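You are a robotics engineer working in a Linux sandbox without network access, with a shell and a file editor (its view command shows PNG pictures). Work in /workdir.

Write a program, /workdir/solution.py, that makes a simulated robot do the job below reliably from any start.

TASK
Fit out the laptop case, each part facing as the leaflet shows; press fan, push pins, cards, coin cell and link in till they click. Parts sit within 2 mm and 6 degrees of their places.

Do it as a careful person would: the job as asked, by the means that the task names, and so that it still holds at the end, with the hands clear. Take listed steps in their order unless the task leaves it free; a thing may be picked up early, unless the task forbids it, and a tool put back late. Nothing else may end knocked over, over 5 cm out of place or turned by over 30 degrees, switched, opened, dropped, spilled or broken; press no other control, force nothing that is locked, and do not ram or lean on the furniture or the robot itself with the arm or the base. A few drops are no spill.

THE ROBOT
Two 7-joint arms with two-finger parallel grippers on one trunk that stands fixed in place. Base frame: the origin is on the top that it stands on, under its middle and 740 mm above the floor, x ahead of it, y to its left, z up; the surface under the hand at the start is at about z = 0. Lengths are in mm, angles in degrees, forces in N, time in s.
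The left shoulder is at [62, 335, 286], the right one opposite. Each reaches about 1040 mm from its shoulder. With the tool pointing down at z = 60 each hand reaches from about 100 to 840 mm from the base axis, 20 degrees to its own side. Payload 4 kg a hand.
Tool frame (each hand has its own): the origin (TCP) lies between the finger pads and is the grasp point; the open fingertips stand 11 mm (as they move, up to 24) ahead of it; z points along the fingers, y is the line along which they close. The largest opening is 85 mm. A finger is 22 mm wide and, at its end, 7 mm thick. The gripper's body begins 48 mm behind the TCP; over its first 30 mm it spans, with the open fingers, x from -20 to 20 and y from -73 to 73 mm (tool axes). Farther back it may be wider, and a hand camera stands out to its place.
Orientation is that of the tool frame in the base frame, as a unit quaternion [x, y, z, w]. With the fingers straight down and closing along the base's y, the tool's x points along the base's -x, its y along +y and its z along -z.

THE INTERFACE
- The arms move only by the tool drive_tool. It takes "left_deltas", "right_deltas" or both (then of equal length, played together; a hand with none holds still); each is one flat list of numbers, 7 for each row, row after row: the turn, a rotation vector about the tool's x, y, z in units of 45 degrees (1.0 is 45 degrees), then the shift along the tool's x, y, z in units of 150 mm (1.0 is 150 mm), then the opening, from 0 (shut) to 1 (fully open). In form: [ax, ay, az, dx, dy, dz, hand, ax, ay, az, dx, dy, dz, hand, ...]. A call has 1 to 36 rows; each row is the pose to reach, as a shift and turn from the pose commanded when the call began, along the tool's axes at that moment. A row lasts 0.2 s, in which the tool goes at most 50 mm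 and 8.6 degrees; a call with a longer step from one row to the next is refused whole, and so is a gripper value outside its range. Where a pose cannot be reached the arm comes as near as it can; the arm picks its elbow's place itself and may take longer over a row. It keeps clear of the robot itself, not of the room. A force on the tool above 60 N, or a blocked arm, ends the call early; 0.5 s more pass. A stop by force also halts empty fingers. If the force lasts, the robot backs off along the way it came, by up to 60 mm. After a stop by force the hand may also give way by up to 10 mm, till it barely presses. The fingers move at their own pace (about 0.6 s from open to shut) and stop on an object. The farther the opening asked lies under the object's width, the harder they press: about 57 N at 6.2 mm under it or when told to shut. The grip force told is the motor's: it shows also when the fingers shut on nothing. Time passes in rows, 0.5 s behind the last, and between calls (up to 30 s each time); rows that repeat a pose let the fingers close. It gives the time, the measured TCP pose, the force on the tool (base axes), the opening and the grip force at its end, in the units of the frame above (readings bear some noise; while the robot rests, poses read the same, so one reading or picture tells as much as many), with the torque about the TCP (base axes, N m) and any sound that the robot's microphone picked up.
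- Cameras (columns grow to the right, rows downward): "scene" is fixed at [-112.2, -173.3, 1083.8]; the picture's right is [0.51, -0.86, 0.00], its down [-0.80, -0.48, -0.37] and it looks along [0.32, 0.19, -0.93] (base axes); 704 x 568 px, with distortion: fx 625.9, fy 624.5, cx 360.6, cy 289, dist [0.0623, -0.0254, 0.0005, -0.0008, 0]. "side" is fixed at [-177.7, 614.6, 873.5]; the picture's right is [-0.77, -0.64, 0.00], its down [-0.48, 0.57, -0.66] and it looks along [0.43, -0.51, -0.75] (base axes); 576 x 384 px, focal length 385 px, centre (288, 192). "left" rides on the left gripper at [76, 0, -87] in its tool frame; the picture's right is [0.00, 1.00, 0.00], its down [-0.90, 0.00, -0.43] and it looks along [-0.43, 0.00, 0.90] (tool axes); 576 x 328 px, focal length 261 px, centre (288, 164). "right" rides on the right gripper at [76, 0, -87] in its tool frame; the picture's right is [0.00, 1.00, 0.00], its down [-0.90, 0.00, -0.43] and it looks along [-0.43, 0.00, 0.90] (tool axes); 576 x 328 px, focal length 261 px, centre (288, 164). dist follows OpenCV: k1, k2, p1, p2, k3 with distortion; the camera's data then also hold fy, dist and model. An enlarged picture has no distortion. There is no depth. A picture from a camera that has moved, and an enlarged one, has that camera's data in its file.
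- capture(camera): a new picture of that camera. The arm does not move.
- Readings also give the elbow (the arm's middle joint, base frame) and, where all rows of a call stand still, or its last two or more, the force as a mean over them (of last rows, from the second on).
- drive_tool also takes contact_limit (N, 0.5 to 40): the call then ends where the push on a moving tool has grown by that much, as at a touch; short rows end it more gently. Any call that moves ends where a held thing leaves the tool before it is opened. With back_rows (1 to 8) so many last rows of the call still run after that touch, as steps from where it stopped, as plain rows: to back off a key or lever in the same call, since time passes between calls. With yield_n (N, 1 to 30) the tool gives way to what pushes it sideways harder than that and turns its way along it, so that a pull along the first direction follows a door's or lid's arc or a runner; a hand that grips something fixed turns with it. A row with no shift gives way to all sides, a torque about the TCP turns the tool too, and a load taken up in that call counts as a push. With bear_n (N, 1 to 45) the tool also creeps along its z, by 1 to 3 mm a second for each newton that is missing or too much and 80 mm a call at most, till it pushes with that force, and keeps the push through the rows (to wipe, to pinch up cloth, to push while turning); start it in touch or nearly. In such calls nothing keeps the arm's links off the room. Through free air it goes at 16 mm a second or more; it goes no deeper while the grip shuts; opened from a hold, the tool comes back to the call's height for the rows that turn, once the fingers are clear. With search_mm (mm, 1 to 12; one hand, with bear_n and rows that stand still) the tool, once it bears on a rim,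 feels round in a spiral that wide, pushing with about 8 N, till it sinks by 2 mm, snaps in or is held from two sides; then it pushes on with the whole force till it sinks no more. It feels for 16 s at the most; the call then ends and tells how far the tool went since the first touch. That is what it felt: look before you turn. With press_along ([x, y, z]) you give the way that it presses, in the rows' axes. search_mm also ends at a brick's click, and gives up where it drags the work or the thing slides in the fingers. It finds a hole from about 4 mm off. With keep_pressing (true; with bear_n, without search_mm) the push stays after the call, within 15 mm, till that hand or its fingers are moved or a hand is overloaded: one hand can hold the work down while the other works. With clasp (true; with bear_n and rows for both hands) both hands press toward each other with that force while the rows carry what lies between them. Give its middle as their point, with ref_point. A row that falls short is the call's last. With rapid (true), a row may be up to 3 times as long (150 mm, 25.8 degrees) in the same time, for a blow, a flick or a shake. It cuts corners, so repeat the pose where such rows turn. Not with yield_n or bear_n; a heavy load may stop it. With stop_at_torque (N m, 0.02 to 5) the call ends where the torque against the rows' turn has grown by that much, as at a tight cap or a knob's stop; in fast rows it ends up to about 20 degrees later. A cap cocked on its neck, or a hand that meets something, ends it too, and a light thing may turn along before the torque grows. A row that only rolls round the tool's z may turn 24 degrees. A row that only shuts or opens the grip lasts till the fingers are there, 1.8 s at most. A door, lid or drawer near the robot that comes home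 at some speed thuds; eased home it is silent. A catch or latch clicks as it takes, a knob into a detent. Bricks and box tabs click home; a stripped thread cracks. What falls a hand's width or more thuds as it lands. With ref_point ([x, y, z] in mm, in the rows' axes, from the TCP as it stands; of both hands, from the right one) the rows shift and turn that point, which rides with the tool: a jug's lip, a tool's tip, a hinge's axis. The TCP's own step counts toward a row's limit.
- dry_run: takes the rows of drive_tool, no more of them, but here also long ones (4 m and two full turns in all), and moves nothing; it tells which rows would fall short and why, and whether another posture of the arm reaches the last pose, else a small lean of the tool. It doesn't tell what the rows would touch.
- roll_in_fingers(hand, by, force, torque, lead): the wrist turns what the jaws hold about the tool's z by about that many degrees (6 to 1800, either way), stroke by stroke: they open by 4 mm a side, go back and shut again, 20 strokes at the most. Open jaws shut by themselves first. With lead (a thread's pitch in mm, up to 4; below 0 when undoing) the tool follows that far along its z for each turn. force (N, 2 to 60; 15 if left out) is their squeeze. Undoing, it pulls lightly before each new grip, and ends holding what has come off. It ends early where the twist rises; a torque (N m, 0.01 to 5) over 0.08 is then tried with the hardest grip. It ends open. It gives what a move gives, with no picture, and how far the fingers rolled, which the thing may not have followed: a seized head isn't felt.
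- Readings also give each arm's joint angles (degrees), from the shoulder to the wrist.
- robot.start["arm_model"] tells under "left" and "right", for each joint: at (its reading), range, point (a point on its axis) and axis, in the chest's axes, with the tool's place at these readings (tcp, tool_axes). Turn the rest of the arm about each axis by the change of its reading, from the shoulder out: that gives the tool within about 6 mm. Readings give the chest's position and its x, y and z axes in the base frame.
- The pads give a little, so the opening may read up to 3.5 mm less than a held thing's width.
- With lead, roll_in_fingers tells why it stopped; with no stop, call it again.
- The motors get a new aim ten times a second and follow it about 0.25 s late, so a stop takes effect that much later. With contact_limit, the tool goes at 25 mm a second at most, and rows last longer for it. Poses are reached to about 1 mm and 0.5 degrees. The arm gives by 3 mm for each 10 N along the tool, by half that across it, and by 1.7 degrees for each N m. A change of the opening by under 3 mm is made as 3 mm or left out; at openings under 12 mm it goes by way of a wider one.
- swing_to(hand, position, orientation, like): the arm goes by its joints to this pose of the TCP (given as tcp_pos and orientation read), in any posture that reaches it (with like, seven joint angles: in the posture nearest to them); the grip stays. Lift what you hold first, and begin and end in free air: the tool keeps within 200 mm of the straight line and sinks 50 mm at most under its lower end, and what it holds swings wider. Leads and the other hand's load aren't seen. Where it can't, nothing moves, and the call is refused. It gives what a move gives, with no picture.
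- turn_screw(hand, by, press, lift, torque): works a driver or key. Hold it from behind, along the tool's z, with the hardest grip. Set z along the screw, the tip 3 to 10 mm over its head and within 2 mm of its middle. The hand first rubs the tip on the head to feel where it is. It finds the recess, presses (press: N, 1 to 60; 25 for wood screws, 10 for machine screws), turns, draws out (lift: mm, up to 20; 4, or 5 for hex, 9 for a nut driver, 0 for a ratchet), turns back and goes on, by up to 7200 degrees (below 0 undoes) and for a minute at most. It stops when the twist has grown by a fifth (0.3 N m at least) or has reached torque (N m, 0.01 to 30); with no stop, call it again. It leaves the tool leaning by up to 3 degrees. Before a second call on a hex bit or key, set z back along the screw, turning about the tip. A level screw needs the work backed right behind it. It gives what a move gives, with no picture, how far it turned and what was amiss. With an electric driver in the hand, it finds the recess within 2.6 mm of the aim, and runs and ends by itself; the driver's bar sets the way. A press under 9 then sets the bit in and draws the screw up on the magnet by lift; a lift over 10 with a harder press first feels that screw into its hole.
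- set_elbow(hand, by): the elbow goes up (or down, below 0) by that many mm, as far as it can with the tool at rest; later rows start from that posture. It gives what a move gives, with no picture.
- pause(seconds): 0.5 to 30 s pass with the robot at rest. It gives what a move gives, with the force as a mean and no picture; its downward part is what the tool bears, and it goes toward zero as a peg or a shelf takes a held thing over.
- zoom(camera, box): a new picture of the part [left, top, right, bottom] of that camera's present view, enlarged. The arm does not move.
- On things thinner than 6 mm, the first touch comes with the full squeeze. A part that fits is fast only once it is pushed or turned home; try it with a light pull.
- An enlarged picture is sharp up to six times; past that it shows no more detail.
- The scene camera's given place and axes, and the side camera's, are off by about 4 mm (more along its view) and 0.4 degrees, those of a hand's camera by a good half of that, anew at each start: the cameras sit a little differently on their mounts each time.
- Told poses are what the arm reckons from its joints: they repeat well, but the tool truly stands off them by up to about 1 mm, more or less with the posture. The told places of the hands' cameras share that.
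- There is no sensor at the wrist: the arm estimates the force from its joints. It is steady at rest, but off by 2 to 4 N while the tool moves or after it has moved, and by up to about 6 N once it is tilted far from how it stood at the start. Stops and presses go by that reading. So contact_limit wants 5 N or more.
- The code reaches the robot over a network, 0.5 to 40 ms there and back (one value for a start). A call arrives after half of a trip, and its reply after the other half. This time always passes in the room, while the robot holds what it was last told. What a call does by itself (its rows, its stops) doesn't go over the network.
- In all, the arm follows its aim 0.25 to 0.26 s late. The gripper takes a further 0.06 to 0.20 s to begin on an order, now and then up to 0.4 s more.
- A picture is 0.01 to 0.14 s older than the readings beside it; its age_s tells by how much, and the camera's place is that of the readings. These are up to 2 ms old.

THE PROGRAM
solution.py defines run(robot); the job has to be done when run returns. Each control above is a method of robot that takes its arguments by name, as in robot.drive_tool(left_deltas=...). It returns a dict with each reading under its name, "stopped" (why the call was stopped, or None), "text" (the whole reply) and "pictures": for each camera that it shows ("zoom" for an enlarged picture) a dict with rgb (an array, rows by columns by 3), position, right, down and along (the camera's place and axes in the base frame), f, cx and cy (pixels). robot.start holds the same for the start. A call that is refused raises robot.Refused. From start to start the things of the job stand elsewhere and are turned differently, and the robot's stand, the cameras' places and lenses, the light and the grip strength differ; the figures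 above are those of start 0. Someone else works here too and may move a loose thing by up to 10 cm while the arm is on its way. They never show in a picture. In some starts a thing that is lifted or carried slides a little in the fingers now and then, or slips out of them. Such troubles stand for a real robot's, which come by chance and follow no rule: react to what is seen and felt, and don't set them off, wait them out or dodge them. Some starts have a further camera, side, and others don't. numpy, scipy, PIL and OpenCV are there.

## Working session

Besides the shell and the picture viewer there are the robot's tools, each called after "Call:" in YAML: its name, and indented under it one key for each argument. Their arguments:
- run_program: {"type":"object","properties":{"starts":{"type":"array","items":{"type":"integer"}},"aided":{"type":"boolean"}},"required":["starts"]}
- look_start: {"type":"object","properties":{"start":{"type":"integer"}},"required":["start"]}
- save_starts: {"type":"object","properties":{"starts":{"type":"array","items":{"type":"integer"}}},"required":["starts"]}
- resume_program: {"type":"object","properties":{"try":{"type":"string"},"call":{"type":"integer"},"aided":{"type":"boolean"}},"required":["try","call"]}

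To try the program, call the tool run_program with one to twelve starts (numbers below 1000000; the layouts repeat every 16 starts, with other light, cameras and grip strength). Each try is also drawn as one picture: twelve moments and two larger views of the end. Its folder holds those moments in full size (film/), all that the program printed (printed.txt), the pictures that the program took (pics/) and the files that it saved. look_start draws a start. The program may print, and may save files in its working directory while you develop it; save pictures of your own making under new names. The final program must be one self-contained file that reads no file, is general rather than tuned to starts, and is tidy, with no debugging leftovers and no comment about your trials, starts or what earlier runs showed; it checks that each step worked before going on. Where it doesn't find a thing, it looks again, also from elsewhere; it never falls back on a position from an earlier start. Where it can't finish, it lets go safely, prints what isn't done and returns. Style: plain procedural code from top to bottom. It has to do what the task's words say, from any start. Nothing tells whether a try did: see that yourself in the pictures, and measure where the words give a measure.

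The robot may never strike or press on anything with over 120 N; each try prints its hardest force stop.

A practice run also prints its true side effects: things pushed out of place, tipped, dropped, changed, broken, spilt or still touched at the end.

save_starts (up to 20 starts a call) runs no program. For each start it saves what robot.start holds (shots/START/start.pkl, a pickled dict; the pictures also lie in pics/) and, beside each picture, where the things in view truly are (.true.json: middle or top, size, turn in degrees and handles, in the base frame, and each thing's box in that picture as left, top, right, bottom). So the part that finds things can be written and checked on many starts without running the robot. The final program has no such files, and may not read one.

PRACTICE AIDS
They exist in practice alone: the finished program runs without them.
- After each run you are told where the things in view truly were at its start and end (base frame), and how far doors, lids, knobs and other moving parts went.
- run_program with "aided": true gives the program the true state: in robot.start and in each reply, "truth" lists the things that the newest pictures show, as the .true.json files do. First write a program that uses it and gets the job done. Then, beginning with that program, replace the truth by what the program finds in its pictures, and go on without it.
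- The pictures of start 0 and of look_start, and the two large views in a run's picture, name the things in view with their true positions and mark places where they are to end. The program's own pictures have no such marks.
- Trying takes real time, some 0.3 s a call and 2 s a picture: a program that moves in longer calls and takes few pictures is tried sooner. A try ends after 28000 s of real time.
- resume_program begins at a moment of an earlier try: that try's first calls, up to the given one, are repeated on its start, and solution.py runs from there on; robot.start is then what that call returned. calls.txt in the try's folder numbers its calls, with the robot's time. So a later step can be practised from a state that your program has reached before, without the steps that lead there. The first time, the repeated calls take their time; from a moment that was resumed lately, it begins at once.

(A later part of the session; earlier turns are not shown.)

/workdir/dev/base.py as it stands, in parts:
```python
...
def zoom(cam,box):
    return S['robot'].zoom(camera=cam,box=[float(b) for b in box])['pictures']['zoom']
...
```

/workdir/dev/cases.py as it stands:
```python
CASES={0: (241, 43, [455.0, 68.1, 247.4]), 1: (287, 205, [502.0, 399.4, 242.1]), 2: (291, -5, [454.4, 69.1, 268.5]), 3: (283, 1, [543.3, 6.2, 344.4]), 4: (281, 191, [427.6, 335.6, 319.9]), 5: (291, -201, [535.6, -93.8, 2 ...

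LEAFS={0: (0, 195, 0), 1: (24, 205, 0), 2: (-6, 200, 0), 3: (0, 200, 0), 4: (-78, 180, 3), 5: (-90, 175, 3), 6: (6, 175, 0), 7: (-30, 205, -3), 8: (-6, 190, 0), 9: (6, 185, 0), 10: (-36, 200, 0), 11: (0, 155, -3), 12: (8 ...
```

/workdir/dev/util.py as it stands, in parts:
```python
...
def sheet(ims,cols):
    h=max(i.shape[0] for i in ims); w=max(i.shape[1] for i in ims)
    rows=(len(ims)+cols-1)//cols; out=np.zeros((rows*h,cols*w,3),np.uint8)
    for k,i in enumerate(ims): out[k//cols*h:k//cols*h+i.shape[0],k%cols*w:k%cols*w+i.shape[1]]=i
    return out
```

```bash
cd /workdir; awk '{printf "%s:%s:%s ", $1,$2,substr($4,1,5)}' runs/039_start203/calls.txt | fold -w 220 | sed -n 12,60p; ls runs/039_start203/pics | grep png | sed -n 55,160p | tr '\n' ' '; cat dev/util.py; cat dev/lib.py; cat dev/tail.py dev/r1.py
```

```text
:swing 165:343.7:swing 166:345.2:drive 167:345.2:zoom 168:346.3:drive 169:346.4:zoom 170:365.9:drive 171:367.8:drive 172:369.7:drive 173:371.0:drive 174:372.1:drive 175:375.4:swing 176:378.6:swing 177:381.5:swing 178:382
.6:drive 179:382.6:zoom 180:384.3:drive 181:384.4:zoom 182:385.8:drive 183:387.1:drive 184:388.3:drive 185:389.2:drive 186:389.2:zoom 187:390.6:drive 188:390.7:zoom 189:391.9:drive 190:393.2:drive 191:394.6:drive 192:395
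.9:drive 193:397.0:drive 194:399.9:swing 195:401.6:drive 196:401.6:zoom 197:403.0:drive 198:403.0:zoom 199:410.5:swing 200:416.3:swing 201:418.0:drive 202:418.0:zoom 203:421.4:swing 204:424.1:swing 205:426.7:swing 206:42
8.9:swing 207:431.2:swing 208:432.7:drive 209:432.8:zoom 210:434.1:drive 211:434.1:zoom 212:439.9:swing 213:442.2:swing 214:444.8:swing 215:447.4:swing 216:450.0:swing 217:451.6:drive 218:451.6:zoom 219:452.7:drive 220:4
52.8:zoom 221:456.4:swing 222:457.7:drive 223:457.7:zoom 224:459.0:drive 225:459.0:zoom 226:462.0:drive 227:463.9:drive 228:465.5:drive 229:466.8:drive 230:467.7:drive 231:470.6:swing 232:473.4:swing 233:476.2:swing 234:
477.4:drive 235:479.9:drive 236:481.4:drive 237:482.7:drive 238:483.9:drive 239:489.6:swing 240:495.3:swing 241:497.0:drive 242:497.0:zoom 243:498.4:drive 244:498.4:zoom 245:501.0:drive 246:502.9:drive 247:504.6:drive 24
8:505.9:drive 249:507.0:drive 250:509.6:swing 251:510.7:drive 252:510.8:zoom 253:511.9:drive 254:511.9:zoom 255:513.1:drive 256:514.6:drive 257:516.2:drive 258:517.5:drive 259:518.6:drive 260:520.0:swing 261:521.7:drive 
262:521.7:zoom 263:523.0:drive 264:523.0:zoom 265:530.9:swing 266:537.1:swing 267:538.9:drive 268:538.9:zoom 269:540.9:swing 270:543.5:swing 271:546.1:swing 272:547.6:drive 273:547.7:zoom 274:549.0:drive 275:549.0:zoom 2
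76:552.0:drive 277:553.9:drive 278:555.4:drive 279:556.7:drive 280:557.6:drive 281:560.4:swing 282:562.2:swing 283:563.3:drive 284:563.3:zoom 285:565.0:drive 286:567.1:drive 287:568.0:drive 288:569.8:drive 289:571.1:driv
e 290:572.2:drive 291:573.4:swing 292:575.1:drive 293:575.2:zoom 294:576.5:drive 295:576.5:zoom 296:583.7:swing 297:585.4:drive 298:585.5:zoom 299:588.3:swing 300:590.1:swing 301:591.6:swing 302:593.2:drive 303:593.2:zoo
m 304:594.5:drive 305:594.5:zoom 306:596.6:drive 307:598.5:drive 308:600.2:drive 309:601.6:drive 310:602.5:drive 311:604.6:swing 312:606.2:swing 313:607.1:drive 314:611.2:swing 315:615.2:swing 316:616.9:drive 317:617.0:z
oom 318:622.0:swing 319:624.3:swing 320:625.8:drive 321:625.8:zoom 322:627.2:drive 323:627.2:zoom 324:631.0:drive 325:632.4:drive 326:633.6:drive 327:634.9:drive 328:636.2:drive 329:639.1:drive 330:645.0:swing 331:650.8:
swing 332:652.5:drive 333:652.5:zoom 334:653.8:drive 335:653.9:zoom 336:660.3:swing 337:661.6:drive 338:661.6:zoom 339:663.0:drive 340:663.0:zoom 341:673.3:swing 342:679.8:swing 343:681.1:drive 344:681.2:zoom 345:682.5:d
rive 346:682.5:zoom 347:687.1:drive 348:689.1:drive 349:690.2:drive 350:691.5:drive 351:695.6:drive 352:699.1:swing 353:704.6:swing 354:706.3:drive 355:706.3:zoom 356:707.7:drive 357:707.7:zoom 358:715.0:swing 359:719.4:
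swing 360:720.7:drive 361:720.7:zoom 362:722.1:drive 363:722.1:zoom 364:726.5:drive 365:727.8:drive 366:729.2:drive 367:730.5:drive 368:734.4:drive 369:738.4:swing 370:742.3:swing 371:743.8:drive 372:743.8:zoom 373:745.1
:drive 374:745.2:zoom 375:751.0:swing 376:753.9:swing 377:755.2:drive 378:755.3:zoom 379:756.6:drive 380:756.6:zoom 381:761.9:drive 382:763.9:drive 383:765.2:drive 384:766.5:drive 385:770.8:drive 386:772.3:swing 387:774.
0:drive 388:774.0:zoom 389:775.4:drive 390:775.4:zoom 391:779.7:drive 392:781.1:drive 393:782.2:drive 394:783.6:drive 395:784.7:drive 396:787.8:drive 397:789.6:swing 398:791.4:drive 399:791.4:zoom 400:792.7:drive 401:792
.7:zoom 402:803.0:swing 403:808.9:swing 404:810.2:drive 405:810.2:zoom 406:811.5:drive 407:811.5:zoom 408:820.0:swing 409:821.4:drive 410:821.4:zoom 411:822.7:drive 412:822.7:zoom 413:828.4:drive 414:829.9:drive 415:831.
0:drive 416:835.5:drive 417:838.5:swing 418:840.2:drive 419:840.2:zoom 420:841.6:drive 421:841.6:zoom 422:847.9:drive 423:849.8:drive 424:851.2:drive 425:852.3:drive 426:853.8:drive 427:854.8:drive 428:856.1:drive 429:85
9.1:swing 430:861.9:swing 431:864.6:swing 432:867.0:swing 433:869.4:swing 434:872.1:swing 435:874.6:swing 436:876.0:drive 437:876.0:zoom 438:877.3:drive 439:877.3:zoom 440:884.8:swing 441:887.1:swing 442:889.4:swing 443:
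891.9:swing 444:894.3:swing 445:898.6:swing 446:902.9:swing 447:904.6:drive 448:904.6:zoom 449:906.0:drive 450:906.0:zoom 451:913.4:swing 452:916.1:swing 453:917.4:drive 454:917.4:zoom 455:918.8:drive 456:918.8:zoom 457:
929.9:swing 458:932.6:swing 459:935.3:swing 460:937.7:swing 461:940.1:swing 462:942.1:swing 463:944.8:swing 464:946.2:drive 465:946.2:zoom 466:948.3:drive 467:948.3:zoom 468:970.0:swing 469:972.0:swing 470:974.0:swing 47
1:976.8:swing 472:979.5:swing 473:982.3:swing 474:985.0:swing 475:986.7:drive 476:986.7:zoom 477:988.9:swing 478:991.3:swing 479:991.3:zoom 480:994.4:swing 481:994.4:zoom 482:996.9:swing 483:999.5:swing 484:1001.9:swing 
485:1001.9:zoom 486:1006.4:swing 487:1010.8:swing 488:1010.9:zoom 489:1012.8:swing 490:1012.8:zoom 491:1015.5:swing 492:1018.1:swing 493:1020.7:swing 494:1023.5:swing 495:1026.1:swing 496:1028.7:swing 497:1031.3:swing 49
8:1032.9:drive 499:1032.9:zoom 500:1035.7:swing 501:1038.2:swing 502:1040.8:swing 503:1040.9:zoom 504:1043.4:swing 505:1043.4:zoom 506:1053.8:swing 507:1056.5:swing 508:1059.2:swing 509:1061.8:swing 510:1064.3:swing 511:
1065.8:drive 512:1065.9:zoom 513:1067.2:drive 514:1067.2:zoom 515:1083.0:swing 516:1085.5:swing 517:1088.0:swing 518:1090.4:swing 519:1093.0:swing 520:1095.6:swing 521:1098.3:swing 522:1098.3:zoom 523:1101.1:swing 524:11
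03.8:swing 525:1106.3:swing 526:1108.9:swing 527:1111.4:swing 528:1113.9:swing 529:1116.3:swing 530:1117.8:drive 531:1117.9:zoom 532:1123.4:swing 533:1128.6:swing 534:1128.7:zoom 535:1131.3:swing 536:1133.8:swing 537:113
6.4:swing 538:1138.8:swing 539:1140.7:swing 540:1140.7:zoom 541:1146.7:swing 542:1152.0:swing 543:1152.0:zoom 544:1158.0:swing 545:1162.7:swing 546:1165.3:swing 547:1168.0:swing 548:1170.6:swing 549:1170.6:zoom 550:1173.
6:swing 551:1176.2:swing 552:1178.7:swing 553:1181.4:swing 554:1181.4:zoom 555:1185.7:swing 556:1189.5:swing 557:1189.5:zoom 558:1194.0:swing 559:1196.7:swing 560:1196.7:zoom 561:1199.6:swing 562:1202.3:swing 563:1205.0:
swing 564:1205.0:zoom 565:1211.0:swing 566:1213.7:swing 567:1215.2:drive 568:1215.2:zoom 569:1216.6:drive 570:1216.6:zoom 571:1242.5:swing 572:1245.0:swing 573:1247.5:swing 574:1250.0:swing 575:1252.6:swing 576:1255.2:sw
ing 577:1257.9:swing 578:1257.9:zoom 579:1260.7:swing 580:1263.3:swing 581:1265.9:swing 582:1268.5:swing 583:1271.0:swing 584:1273.5:swing 585:1275.9:swing 586:1277.6:drive 587:1277.6:zoom 588:1280.4:swing 589:1280.4:zoo
m 590:1285.0:swing 591:1289.5:swing 592:1289.5:zoom 593:1292.3:swing 594:1294.9:swing 595:1297.4:swing 596:1299.7:swing 597:1301.7:swing 598:1301.7:zoom 599:1304.6:swing 600:1308.5:swing 601:1308.5:zoom 602:1314.0:swing 
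603:1316.7:swing 604:1316.7:zoom 605:1321.2:swing 606:1323.4:swing 607:1325.7:swing 608:1325.7:zoom 609:1327.7:swing 610:1329.4:swing 611:1334.1:swing 612:1338.9:swing 613:1338.9:zoom 614:1343.8:swing 615:1348.4:swing 61
6:1352.7:swing 617:1357.1:swing 618:1357.1:zoom 619:1367.8:swing 620:1372.0:swing 621:1374.7:swing 622:1377.7:swing 623:1380.2:swing 624:1381.8:drive 625:1381.8:zoom 626:1383.1:drive 627:1383.1:zoom 628:1396.7:swing 629:
1398.2:drive 630:1398.2:zoom 631:1401.0:swing 632:1403.6:swing 633:1406.2:swing 634:1408.8:swing 635:1411.3:swing 636:1413.8:swing 637:1416.2:swing 638:1416.3:zoom 639:1421.9:swing 640:1427.2:swing 641:1427.2:zoom 642:14
30.1:swing 643:1432.8:swing 644:1435.5:swing 645:1435.5:zoom 646:1440.3:swing 647:1443.1:swing 648:1443.1:zoom 649:1446.3:swing 650:1449.4:swing 651:1452.5:swing 652:1454.7:swing 653:1456.9:swing 654:1456.9:zoom 655:1459
.5:swing 656:1461.9:swing 657:1461.9:zoom 658:1464.5:swing 659:1466.9:swing 660:1468.9:swing 661:1468.9:zoom 662:1475.1:swing 663:1480.4:swing 664:1480.4:zoom 665:1485.4:swing 666:1490.2:swing 667:1490.2:zoom 668:1497.9:
swing 669:1500.9:swing 670:1503.6:swing 671:1506.2:swing 672:1508.3:swing 673:1510.2:swing 674:1511.7:drive 675:1511.8:zoom 676:1513.1:drive 677:1513.1:zoom 678:1519.7:swing 679:1521.0:drive 680:1521.0:zoom 681:1522.3:dr
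ive 682:1522.3:zoom 683:1530.5:swing 684:1532.8:swing 685:1535.2:swing 686:1537.8:swing 687:1540.1:swing 262_zoom.png 280_zoom.png 282_zoom.png 291_zoom.png 293_zoom.png 301_zoom.png 303_zoom.png 308_zoom.png 313_zoom.png 315_zoom.png 324_zoom.png 334_zoom.png 336_zoom.png 339_zoom.png 344_zoom.png 346_zoom.png 359_zoom.png 363_zoom.png 365_zoom.png 376_zoom.png 378_zoom.png 381_zoom.png 383_zoom.png 388_zoom.png 390_zoom.png 399_zoom.png 401_zoom.png 406_zoom.png 408_zoom.png 417_zoom.png 419_zoom.png 424_zoom.png 426_zoom.png 434_zoom.png 436_zoom.png 445_zoom.png 447_zoom.png 452_zoom.png 454_zoom.png 457_zoom.png 459_zoom.png 466_zoom.png 468_zoom.png 485_zoom.png 487_zoom.png 497_zoom.png 499_zoom.png 503_zoom.png 505_zoom.png 515_zoom.png 517_zoom.png 526_zoom.png 529_zoom.png 532_zoom.png 536_zoom.png 539_zoom.png 541_zoom.png 550_zoom.png 554_zoom.png 556_zoom.png 564_zoom.png 566_zoom.png 574_zoom.png 584_zoom.png 587_zoom.png 593_zoom.png 596_zoom.png 603_zoom.png 608_zoom.png 611_zoom.png 614_zoom.png 618_zoom.png 622_zoom.png 624_zoom.png 633_zoom.png 642_zoom.png 644_zoom.png 647_zoom.png 653_zoom.png 657_zoom.png 660_zoom.png 664_zoom.png 669_zoom.png 674_zoom.png 682_zoom.png 684_zoom.png 687_zoom.png 695_zoom.png 698_zoom.png 702_zoom.png 705_zoom.png 712_zoom.png 715_zoom.png 719_zoom.png 722_zoom.png 725_zoom.png 733_zoom.png 735_zoom.png 738_zoom.png 740_zoom.png import numpy as np, cv2, json, glob, pickle, os
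from scipy.spatial.transform import Rotation as Rot
def load(path):
    d=json.load(open(path[:-4]+'.json'))
    for k in('position','right','down','along'): d[k]=np.array(d[k],float)
    d['rgb']=cv2.imread(path)[...,::-1].copy()
    return d
def proj(pic,P):
    d=np.asarray(P,float)-pic['position']
    z=d@pic['along']; x=d@pic['right']/z; y=d@pic['down']/z
    if 'dist' in pic:
        k1,k2,p1,p2,k3=pic['dist']; r2=x*x+y*y; s=1+k1*r2+k2*r2**2+k3*r2**3
        x,y=x*s+2*p1*x*y+p2*(r2+2*x*x), y*s+p1*(r2+2*y*y)+2*p2*x*y
    return np.stack([pic['cx']+pic['f']*x,pic['cy']+pic.get('fy',pic['f'])*y],-1)
def back(pic,uv,z):
    uv=np.asarray(uv,float)
    x=(uv[...,0]-pic['cx'])/pic['f']; y=(uv[...,1]-pic['cy'])/pic.get('fy',pic['f'])
    d=pic['along']+x[...,None]*pic['right']+y[...,None]*pic['down']
    return pic['position']+d*((z-pic['position'][2])/d[...,2])[...,None]
def show(path,rgb): cv2.imwrite(path,np.ascontiguousarray(rgb[...,::-1]))
def sheet(ims,cols):
    h=max(i.shape[0] for i in ims); w=max(i.shape[1] for i in ims)
    rows=(len(ims)+cols-1)//cols; out=np.zeros((rows*h,cols*w,3),np.uint8)
    for k,i in enumerate(ims): out[k//cols*h:k//cols*h+i.shape[0],k%cols*w:k%cols*w+i.shape[1]]=i
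    return out
import glob, json, pickle, time, sys
sys.path.insert(0,'/workdir/dev')
exec(''.join(open(f).read() for f in sorted(glob.glob('/workdir/src/*.py'))))
from util import show, sheet
np.set_printoptions(precision=2,suppress=True,linewidth=170)
class Fake:
    class Refused(Exception): pass
    def __init__(s,k): s.start=pickle.load(open(f'/workdir/shots/{k}/start.pkl','rb')) if isinstance(k,int) else k
def truth(k):
    out={}
    for f in glob.glob(f'/workdir/shots/{k}/pics/*.true.json'):
        for t in json.load(open(f))['things']: out[(t['name'],tuple(t['centre']))]=t
    return list(out.values())
def draw(view,items,scale=1,gain=1.0):
    im=cv2.resize(np.clip(view['rgb']*gain,0,255).astype(np.uint8),None,fx=scale,fy=scale,interpolation=cv2.INTER_CUBIC)
    for shape,T in items:
        p,a=seen_points(shape,T,view,2500)
        if len(p)==0: continue
        P=apply(T,p); n,off,w=find_edges(view,P,a@T[:3,:3].T,1.5)
        for (u,v),f,ww in zip((project(view,P)+.5)*scale-.5,off,w):
            im[int(round(v)),int(round(u))]=(0,255,0) if abs(f)<1 and ww>.25 else (255,0,255)
    return im
exec(open('/workdir/dev/cases.py').read())
def fake_act(name,**a):
    now=dict(S['now'],stopped=None,text='')
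    def put(h,T,q):
        now[h+'_tcp_pos']=T[:3,3].tolist(); now[h+'_orientation']=Rotation.from_matrix(T[:3,:3]).as_quat().tolist(); now[h+'_joint angles']=list(q)
    if name=='swing_to':
        put(a['hand'],frame(Rotation.from_quat(a['orientation']).as_matrix(),a['position']),a['like']); now['clock']+=1
    if name=='drive_tool':
        h='left' if 'left_deltas' in a else 'right'; r=np.array(a[h+'_deltas'][-7:]); T=tool(h)@nudge(np.r_[r[3:6]*150,r[:3]*45]); q=posture(h,T)
        put(h,T,joints(h) if q is None else q); now[h+'_opening']=r[6]*85
    if name=='zoom': now['pictures']={'zoom':dict(rgb=np.zeros((328,576,3)),right=[1,0,0],down=[0,1,0],along=[0,0,1],position=[0,0,0],f=1,cx=0,cy=0)}
    S['now']=now; return now
def logged(run):
    log,start=pickle.load(open(f'/workdir/runs/{run}/log.pkl','rb')); wake(Fake(start)); return log
def view_of(l):
    S['now']=l['now']; return make_view(l['hand'],l['pic'])
NAMES={'blue touchpad board':'touchpad','long battery pack':'battery','laptop speaker':'speaker','lid hinge':'hinge','copper heat sink':'sink','green port board':'port','cooling fan':'fan','push pin':'pin','green memory module':'memory','red storage card':'storage','coin cell':'coin','radio card':'radio','orange link connector':'link'}
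def true_pose(t):
    n=NAMES[t['name']]; P=SHAPES[n]['points']; mid=(P.min(0)+P.max(0))/2
    R=rz(t['yaw'])
    if n=='pin': R=R@ry(t['tilt']-90)
    T=shift(*t['centre'])@R@shift(*-mid)
    if n not in('pin','sink'): T[2,3]=13
    return n,T
def layout(k):
    out=[]
    for kk in range(k%16,48,16):
        for t in (truth(kk) if os.path.isdir(f'/workdir/shots/{kk}') else []):
            if t['name'] not in NAMES: continue
            n,T=true_pose(t)
            if not any(m==n and norm(T[:2,3]-U[:2,3])<5 for m,U in out): out.append((n,T))
    return out
import os
def records(run,tag=None):
    out=[]
    for r in pickle.load(open(f'/workdir/runs/{run}/log.pkl','rb')):
        if tag and r['tag'] not in tag: continue
        for v in r['views']:
            v['rgb']=np.float32(v['rgb'] if v['rgb'].ndim==3 else cv2.imdecode(v['rgb'],1)); v.setdefault('changed',np.ones(v['rgb'].shape[:2],np.float32))
            v['blockers']=[(SHAPES[n] if n!='fingers' else model(finger_solids(v.get('width',v['opening']))),T) for n,T in v['blockers']]
        out.append(r)
    return out
def unpack(x):
    if isinstance(x, str) and x.startswith('@'): return SHAPES[x[1:]]
    if isinstance(x, dict): return {k: (np.float32(v) if k == 'rgb' else unpack(v)) for k, v in x.items()}
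    if isinstance(x, (list, tuple)): return type(x)(unpack(v) for v in x)
    return x
def load_state(p):
    S.clear(); S.update(unpack(pickle.load(open(f'/workdir/runs/{p}.pkl','rb'))[1])); S['robot']=Fake(0)


import pickle, traceback, time
np.set_printoptions(precision=2, suppress=True, linewidth=200)
LOG = []
def say(*a):
    print(f"[{S['now'].get('clock',0):.0f}]", *[np.round(x, 2) if isinstance(x, (float, np.floating, np.ndarray)) else x for x in a], file=open('log.txt', 'a'))
def pose6(T): return np.r_[T[:3, 3], rotvec(T[:3, :3])]
def wrap(name, after):
    f = globals()[name]
    def g(*a, **k):
        try: r = f(*a, **k)
        except Failed as e:
            name in ('pick','choose') or say(name, 'FAILED', e); raise
        after(r, *a, **k); return r
    globals()[name] = g
NP = [0]
def overlay(tag, view, items):
    im = np.clip(view['rgb'], 0, 255).astype(np.uint8).copy()
    for shape, T in items:
        p, a = seen_points(shape, T, view, 2500)
        if len(p) == 0: continue
        P = apply(T, p); n, off, w = find_edges(view, P, a @ T[:3, :3].T, 1.5)
        for (u, v), f, ww in zip(project(view, P), off, w):
            im[int(round(v)), int(round(u))] = (0, 255, 0) if abs(f) < 1.2 and ww > .25 else (255, 0, 255)
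    NP[0] += 1; cv2.putText(im, f'{NP[0]} {tag}', (4, 16), 0, .5, (255, 255, 0), 1)
    cv2.imwrite(f'o{NP[0]:03d}_{tag}.png', im[..., ::-1])
def slim(v): return dict({k: x for k, x in v.items() if k not in ('rgb', 'blockers', 'changed')}, rgb=cv2.imencode('.jpg', np.uint8(np.clip(v['rgb'] + .5, 0, 255)), [cv2.IMWRITE_JPEG_QUALITY, 98, cv2.IMWRITE_JPEG_SAMPLING_FACTOR, cv2.IMWRITE_JPEG_SAMPLING_FACTOR_444])[1],
                         blockers=[(next((n for n in SHAPES if SHAPES[n] is s), 'fingers'), T) for s, T in v['blockers']], opening=opening(v['hand']))
def keep(tag, views, **k): LOG.append(dict(tag=tag, views=[slim(v) for v in views], n=NP[0], white=dict(S['white']), **k))
def _locate(r, name, T, seen, views):
    for v in views: overlay('loc_' + name, v, [(SHAPES[name], r[1])])
    say('locate', NP[0], name, r[0], r[1][:3,3].round(1), 'yaw', round(heading(r[1][:,0])), 'lean', round(lean(r[1]),1), 'moved', round(norm((T-r[1])[:2,3])), true_of(name, r[1][:3,3]))
    keep('locate', views, name=name, T=T, r=r, seen=seen['T'])
wrap('locate', _locate)
def _inhand(r, name, G, view):
    T = view['tool'] @ inv(r); view=dict(view,blockers=view['blockers'][:1])
    overlay('hand_' + name, view, [(SHAPES[name], T)]); say('inhand', NP[0], name, gap(view['tool'] @ inv(G), T), fit(SHAPES[name], T, [view], [1e-3] * 6, .3)[1])
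    keep('inhand', [view], name=name, G=G, r=r)
wrap('in_hand', _inhand)
def _case(r, views):
    say('case', gap(S['case'], r), fit(SHAPES['case'], r, views, [1e-3] * 6, .3)[1]); overlay('case', views[-1], [(SHAPES['case'], r), views[-1]['blockers'][-1]])
    keep('case', views, r=r, case=S['case'])
wrap('case_in', _case)
wrap('lower', lambda r, hand, T: say('lower short', r, 'lat', (tool(hand) - T)[:2, 3], 'F', S['now'][hand + '_contact_force'], bool(S['now']['stopped'])))
wrap('choose', lambda r, k: say('PLAN', r[1]['hand'], 'tilt', round(180 - lean(r[0]['T'] @ r[1]['grip'])), 'cost', r[1]['cost'], r[1]['kind'], 'rise', r[1]['rise'], 'spread', r[1]['spread'], ('stage', r[1]['rest'][:2,3].round()) if 'rest' in r[1] else '') if r[1] else say('PLAN seated'))
wrap('pick', lambda r, thing, plan: say('picked', opening(plan['hand']), S['now'][plan['hand'] + '_gripper_force']))
LAST=[None]
wrap('two_views', lambda r,*a: LAST.__setitem__(0,r))
def _check(r,k,*a):
    T=r[0]@(home(k) if r[1] is None else r[1])
    for v in LAST[0]: overlay('chk', v, [(SHAPES[STEPS[k][0]], T)])
    say('CHECK', NP[0], None if r[1] is None else np.array(offsets(k,r[1])), fit(SHAPES[STEPS[k][0]], T, LAST[0], [1e-3] * 6, .3)[1], true_of(STEPS[k][0], T[:3,3])); keep('check',LAST[0],k=k,r=r)
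wrap('check',_check)
wrap('survey', lambda r,*a: keep('survey',r,case=S['case'],leaflet=S['leaflet'],bench=S['bench']))
def _changes(r,old,new):
    im=np.clip(new['rgb'],0,255).astype(np.uint8).copy(); e=cv2.morphologyEx(np.uint8(r),cv2.MORPH_GRADIENT,np.ones((2,2)))>0; im[e]=(255,0,255)
    NP[0]+=1; cv2.imwrite(f'o{NP[0]:03d}_chg.png', im[..., ::-1]); say('changes',NP[0],f'{r.mean():.3f}'); keep('chg',[old,new],case=S['case'],leaflet=S['leaflet'],bench=S['bench'],placed=dict(S['placed']))
wrap('changes',_changes)
wrap('ease_in',lambda r,hand,T: say('EASE short',r,(tool(hand)-T)[:2,3],force(hand)))
PR=[None]
def _drive(r,hand,poses,grip=None,**o):
    if PR[0] is not None and force(hand)[2]>5: PR[0].append(f"{force(hand).round().astype(int)}@{(tool(hand)[:3,3]-PR[1][:3,3]).round(1)}"+('SNAP' if 'snap' in S['now']['text'] else ''))
wrap('drive',_drive)
_press=press
def press(name,hand,T,most):
    PR[:]=[[],T]; _press(name,hand,T,most); say('press',hand,S['clicked'],*(PR[0] if len(PR[0])<5 else PR[0][:1]+PR[0][-3:])); PR[0]=None
_swing=swing
def swing(hand,T,q):
    try: _swing(hand,T,q)
    except Refusal: say('refused',hand,joints(hand),'->',q.round(),tool(hand)[:3,3].round(),T[:3,3].round(),'other',joints(OTHER[hand])); raise

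wrap('glide', lambda r, hand, q: say('GLIDE', hand, r, joints(hand), q))
wrap('calibrate', lambda r, hand: say('fix', hand, pose6(S['fix'][hand])))
wrap('seek', lambda r, name, *a: say('seek', name, *[f"{t['score']:.2f}({t['T'][0,3]:.0f},{t['T'][1,3]:.0f},{t['T'][2,3]:.0f})" for t in S['things'] if t['name'] == name]))
def _act(r, name, **a):
    extra = [l for l in r['text'].split('\n') if not l.startswith(('clock', 'left', 'right', 'chest', 'stops so', 'head pan')) and l.strip()]
    extra = [l for l in extra if not l.startswith('truth')]
    if name != 'zoom' and (extra and not a.get('contact_limit') or 'heard' in r['text']):
        h = a.get('hand', 'left' if 'left_deltas' in a else 'right')
        say(name, a.get('bear_n', ''), tool(h)[:3, 3], r[h + '_contact_force'], ' | '.join(extra)[:300])
wrap('act', _act)
def finish():
    pickle.dump(LOG, open('log.pkl', 'wb'))

TNAMES={'blue touchpad board':'touchpad','long battery pack':'battery','laptop speaker':'speaker','lid hinge':'hinge','copper heat sink':'sink','green port board':'port','cooling fan':'fan','push pin':'pin','green memory module':'memory','red storage card':'storage','coin cell':'coin','radio card':'radio','orange link connector':'link'}
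def true_of(name, p):
    tr = S['now'].get('truth') or []
    tr = tr.get('things', []) if isinstance(tr, dict) else tr
    c = [t for t in tr if TNAMES.get(t['name']) == name and 'centre' in t]
    if not c: return ''
    t = min(c, key=lambda t: norm(np.array(t['centre']) - p))
    return 'TRUE(%d,%d,%d yaw %d tilt %d z%s)' % (*t['centre'], t['yaw'], t['tilt'], [int(v) for v in t['foot_top_z']])
CALLS = [0]
def _count(r, name, **a):
    CALLS[0] += 1
    if r['clock'] > BUDGET: raise RuntimeError('out of time')
wrap('act', _count)
def pack(x):
    if isinstance(x, dict):
        for n in SHAPES:
            if x is SHAPES[n]: return '@' + n
        return {k: (np.uint8(np.clip(v + .5, 0, 255)) if k == 'rgb' else pack(v)) for k, v in x.items()}
    if isinstance(x, (list, tuple)): return type(x)(pack(v) for v in x)
    return x
def unpack(x):
    if isinstance(x, str) and x.startswith('@'): return SHAPES[x[1:]]
    if isinstance(x, dict): return {k: (np.float32(v) if k == 'rgb' else unpack(v)) for k, v in x.items()}
    if isinstance(x, (list, tuple)): return type(x)(unpack(v) for v in x)
    return x
def dump(tag):
    now = {k: v for k, v in S['now'].items() if k != 'pictures'}
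    pickle.dump((CALLS[0], pack({k: v for k, v in dict(S, now=now).items() if k != 'robot'})), open(f'state_{tag}.pkl', 'wb'))
    say('STATE', tag, 'call', CALLS[0])
def restore(robot, path):
    CALLS[0], state = pickle.load(open(path, 'rb'))
    S.clear(); S.update(unpack(state), robot=robot); S['now'] = {**S['now'], **robot.start}
    for t in S['things']: t.setdefault('looks', [])
_do_step, _set_in, _run, _set_up = do_step, set_in, run, set_up
DROPPED = set()
DROPAT = {}
def set_in(k, seat):
    if DROPAT.get(k):
        x, y, yaw = DROPAT[k].pop(0); load = S['load']; hand = load['hand']
        T = S['case'] @ shift(x, y, 33 - SHAPES[load['name']]['points'][:, 2].min()) @ rz(yaw) @ load['grip']
        travel(hand, T, load_of(load['name'], load['grip'])); set_fingers(hand, load['width'] + 10)
        say('DROP at', x, y, yaw); raise Failed('practice drop')
    if k in DROPS and k not in DROPPED:
        DROPPED.add(k); load = S['load']; hand = load['hand']; rng = np.random.default_rng(k + SEED)
        B = S['case'] @ seat @ load['grip']
        for _ in range(30):
            f = rng.uniform(0.0, 0.9); T = B.copy(); T[:2, 3] += f * (tool(hand) - B)[:2, 3]; T[2, 3] = max(65, B[2, 3] + 25)
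            if workable(hand, T, load['width'], load_of(load['name'], load['grip'])): break
        travel(hand, T, load_of(load['name'], load['grip'])); set_fingers(hand, load['width'] + 10)
        say('DROP at', (inv(S['case']) @ T @ inv(load['grip']))[:3, 3].round()); raise Failed('practice drop')
    return _set_in(k, seat)
def do_step(k, seated=False):
    if k not in ONLY: return True
    if RESUME and k in S['placed'] and not seated: return True
    say('======', k, STEPS[k][0]); dump(f'{k}b' if seated else k); r = _do_step(k, seated)
    if not r: say('GAVE UP', k); tried(lambda: put_away(k), 2)
    return True
def tried(action, times):
    for _ in range(min(times, TRIES)):
        try: action(); return True
        except Failed as e: say('failed:', e)
    return False
def set_up():
    if not RESUME: _set_up(); say('case', pose6(S['case']), 'leaflet', gap(S['case'], S['leaflet']))
_wake = wake
def wake(robot):
    restore(robot, '/workdir/runs/' + RESUME + '.pkl') if RESUME else _wake(robot)
_sf=set_fingers
def set_fingers(hand,width):
    o=opening(hand); _sf(hand,width); S['lastgrip']=(round(width,1),opening(hand),S['now'][hand+'_gripper_force'],force(hand).round(1).tolist()) if width<o else S.get('lastgrip')
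_pick=pick
def pick(thing,plan):
    try: _pick(thing,plan)
    except Failed as e: say('pick failed grip',plan['width'],S.get('lastgrip')); raise
WEAK, MISS = {}, {}
_line_up, _push = line_up, push
def line_up(k, seat):
    goal = _line_up(k, seat)
    if k in MISS:
        d = MISS.pop(k); say('DROP misplace', d); goal = shift(*S['case'][:3, :3] @ d) @ goal
        move(S['load']['hand'], hovering(goal), step=8); lower(S['load']['hand'], goal); let_go(LET_GO); raise Skip()
    return goal
class Skip(Exception): pass
_set_in2 = set_in
def set_in(k, seat):
    S['k'] = k
    try: _set_in2(k, seat)
    except Skip: pass
def push(hand, most):
    if WEAK.get(S.get('k')): WEAK[S['k']] -= 1; say('DROP weak press'); return
    _push(hand, most)
wrap('contest', lambda r, name, s, T, V: norm(gap(T, r[1])) > 2 and say('RIVAL', name, s, '->', r[0], gap(T, r[1]).round(1)))
wrap('to_hole', lambda r,*a: say('hole', r[:2]))
wrap('possible', lambda r,*a: r or say('failed impossible'))
wrap('astray', lambda r: say('astray', r))
def run(robot):
    try: _run(robot)
    except Exception: say(traceback.format_exc()); print(traceback.format_exc()[-500:])
    finish()
```

```bash
cd /workdir; cat > dev/pics.py <<'E'
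import sys,glob,cv2,os; sys.path.insert(0,'/workdir/dev')
from util import sheet
run=glob.glob(f'/workdir/runs/{sys.argv[1]}*')[0]
fs=sorted(glob.glob(run+'/pics/*zoom.png'),key=lambda f:int(os.path.basename(f).split('_')[0]))
calls=[l.split() for l in open(run+'/calls.txt') if 'zoom' in l]
want=[int(x) for x in sys.argv[2].split(',')]
ims=[]
for f,c in zip(fs,calls):
    if int(c[0]) in want:
        im=cv2.imread(f); cv2.putText(im,f'call {c[0]} {c[1]}s {os.path.basename(f)}',(4,16),0,.5,(0,255,255),1); ims.append(im)
print(len(fs),len(calls))
cv2.imwrite('/tmp/a.png',sheet(ims,int(sys.argv[3]) if len(sys.argv)>3 else 2))
E
python3 dev/pics.py 039_start203 303,305,317,321,323,333,335,338,340 3
```

```text
150 150
```

View /tmp/a.png

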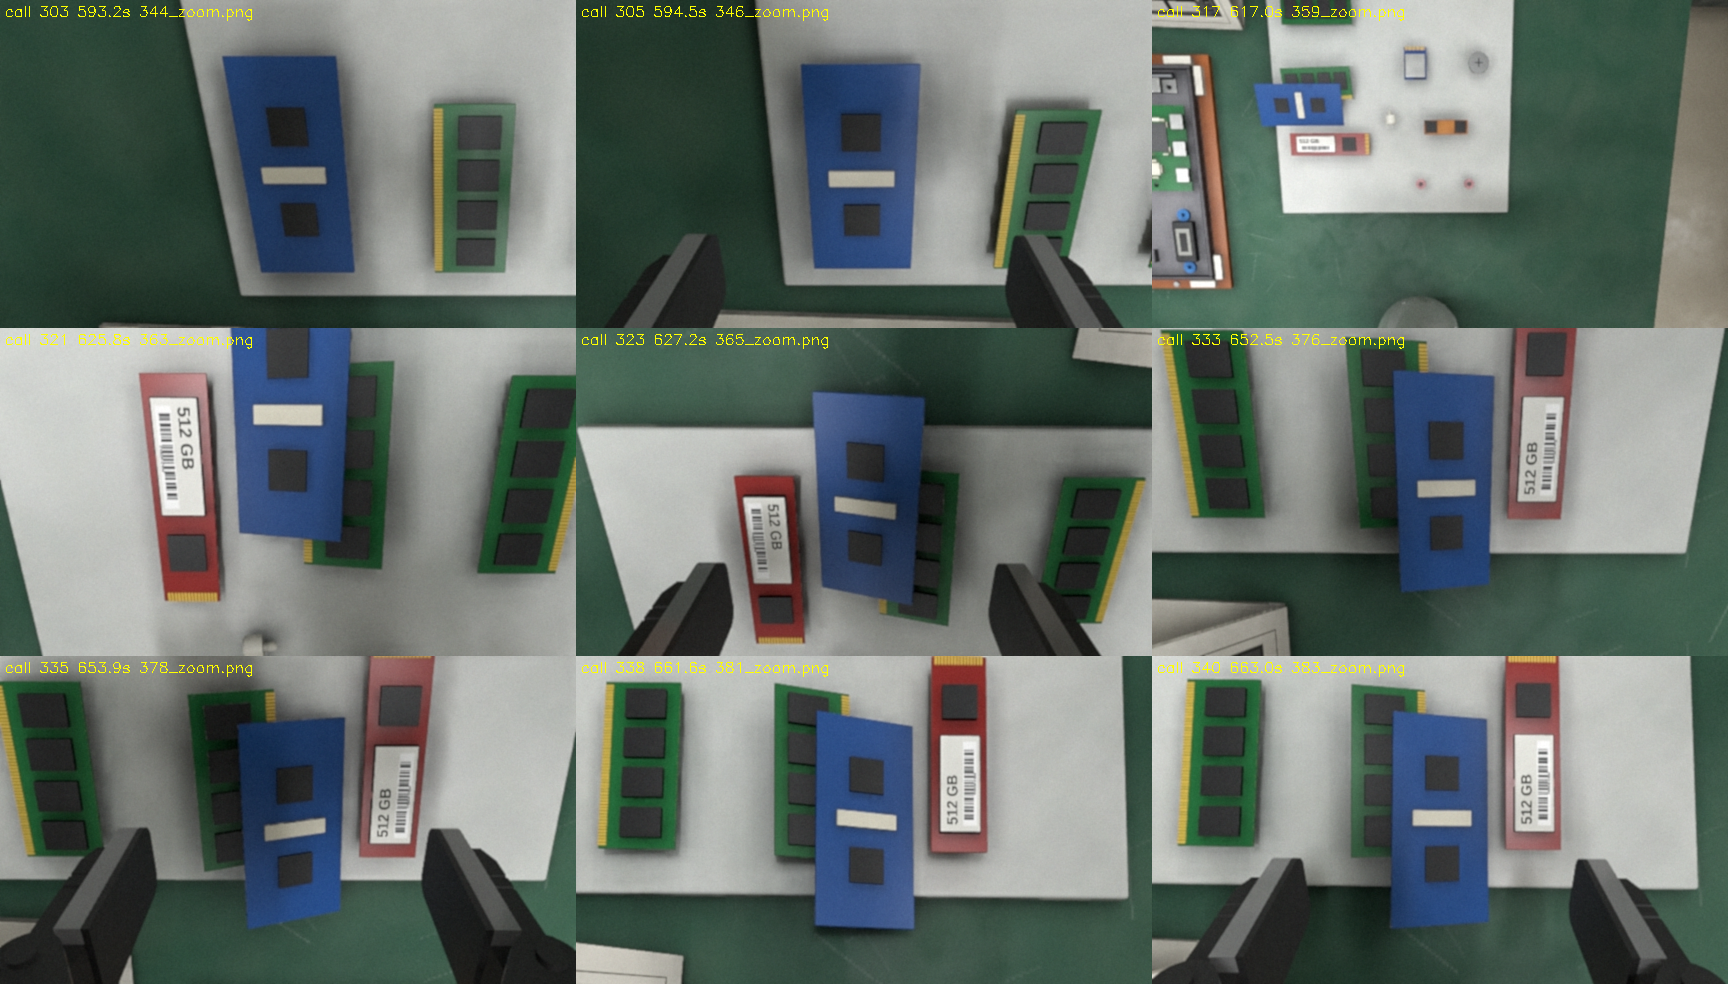

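```bash
cd /workdir; python3 dev/pics.py 039_start203 346,357,363,374,380,390,401,407,412,421,437,439,448,450,456 3
```

```text
150 150
```

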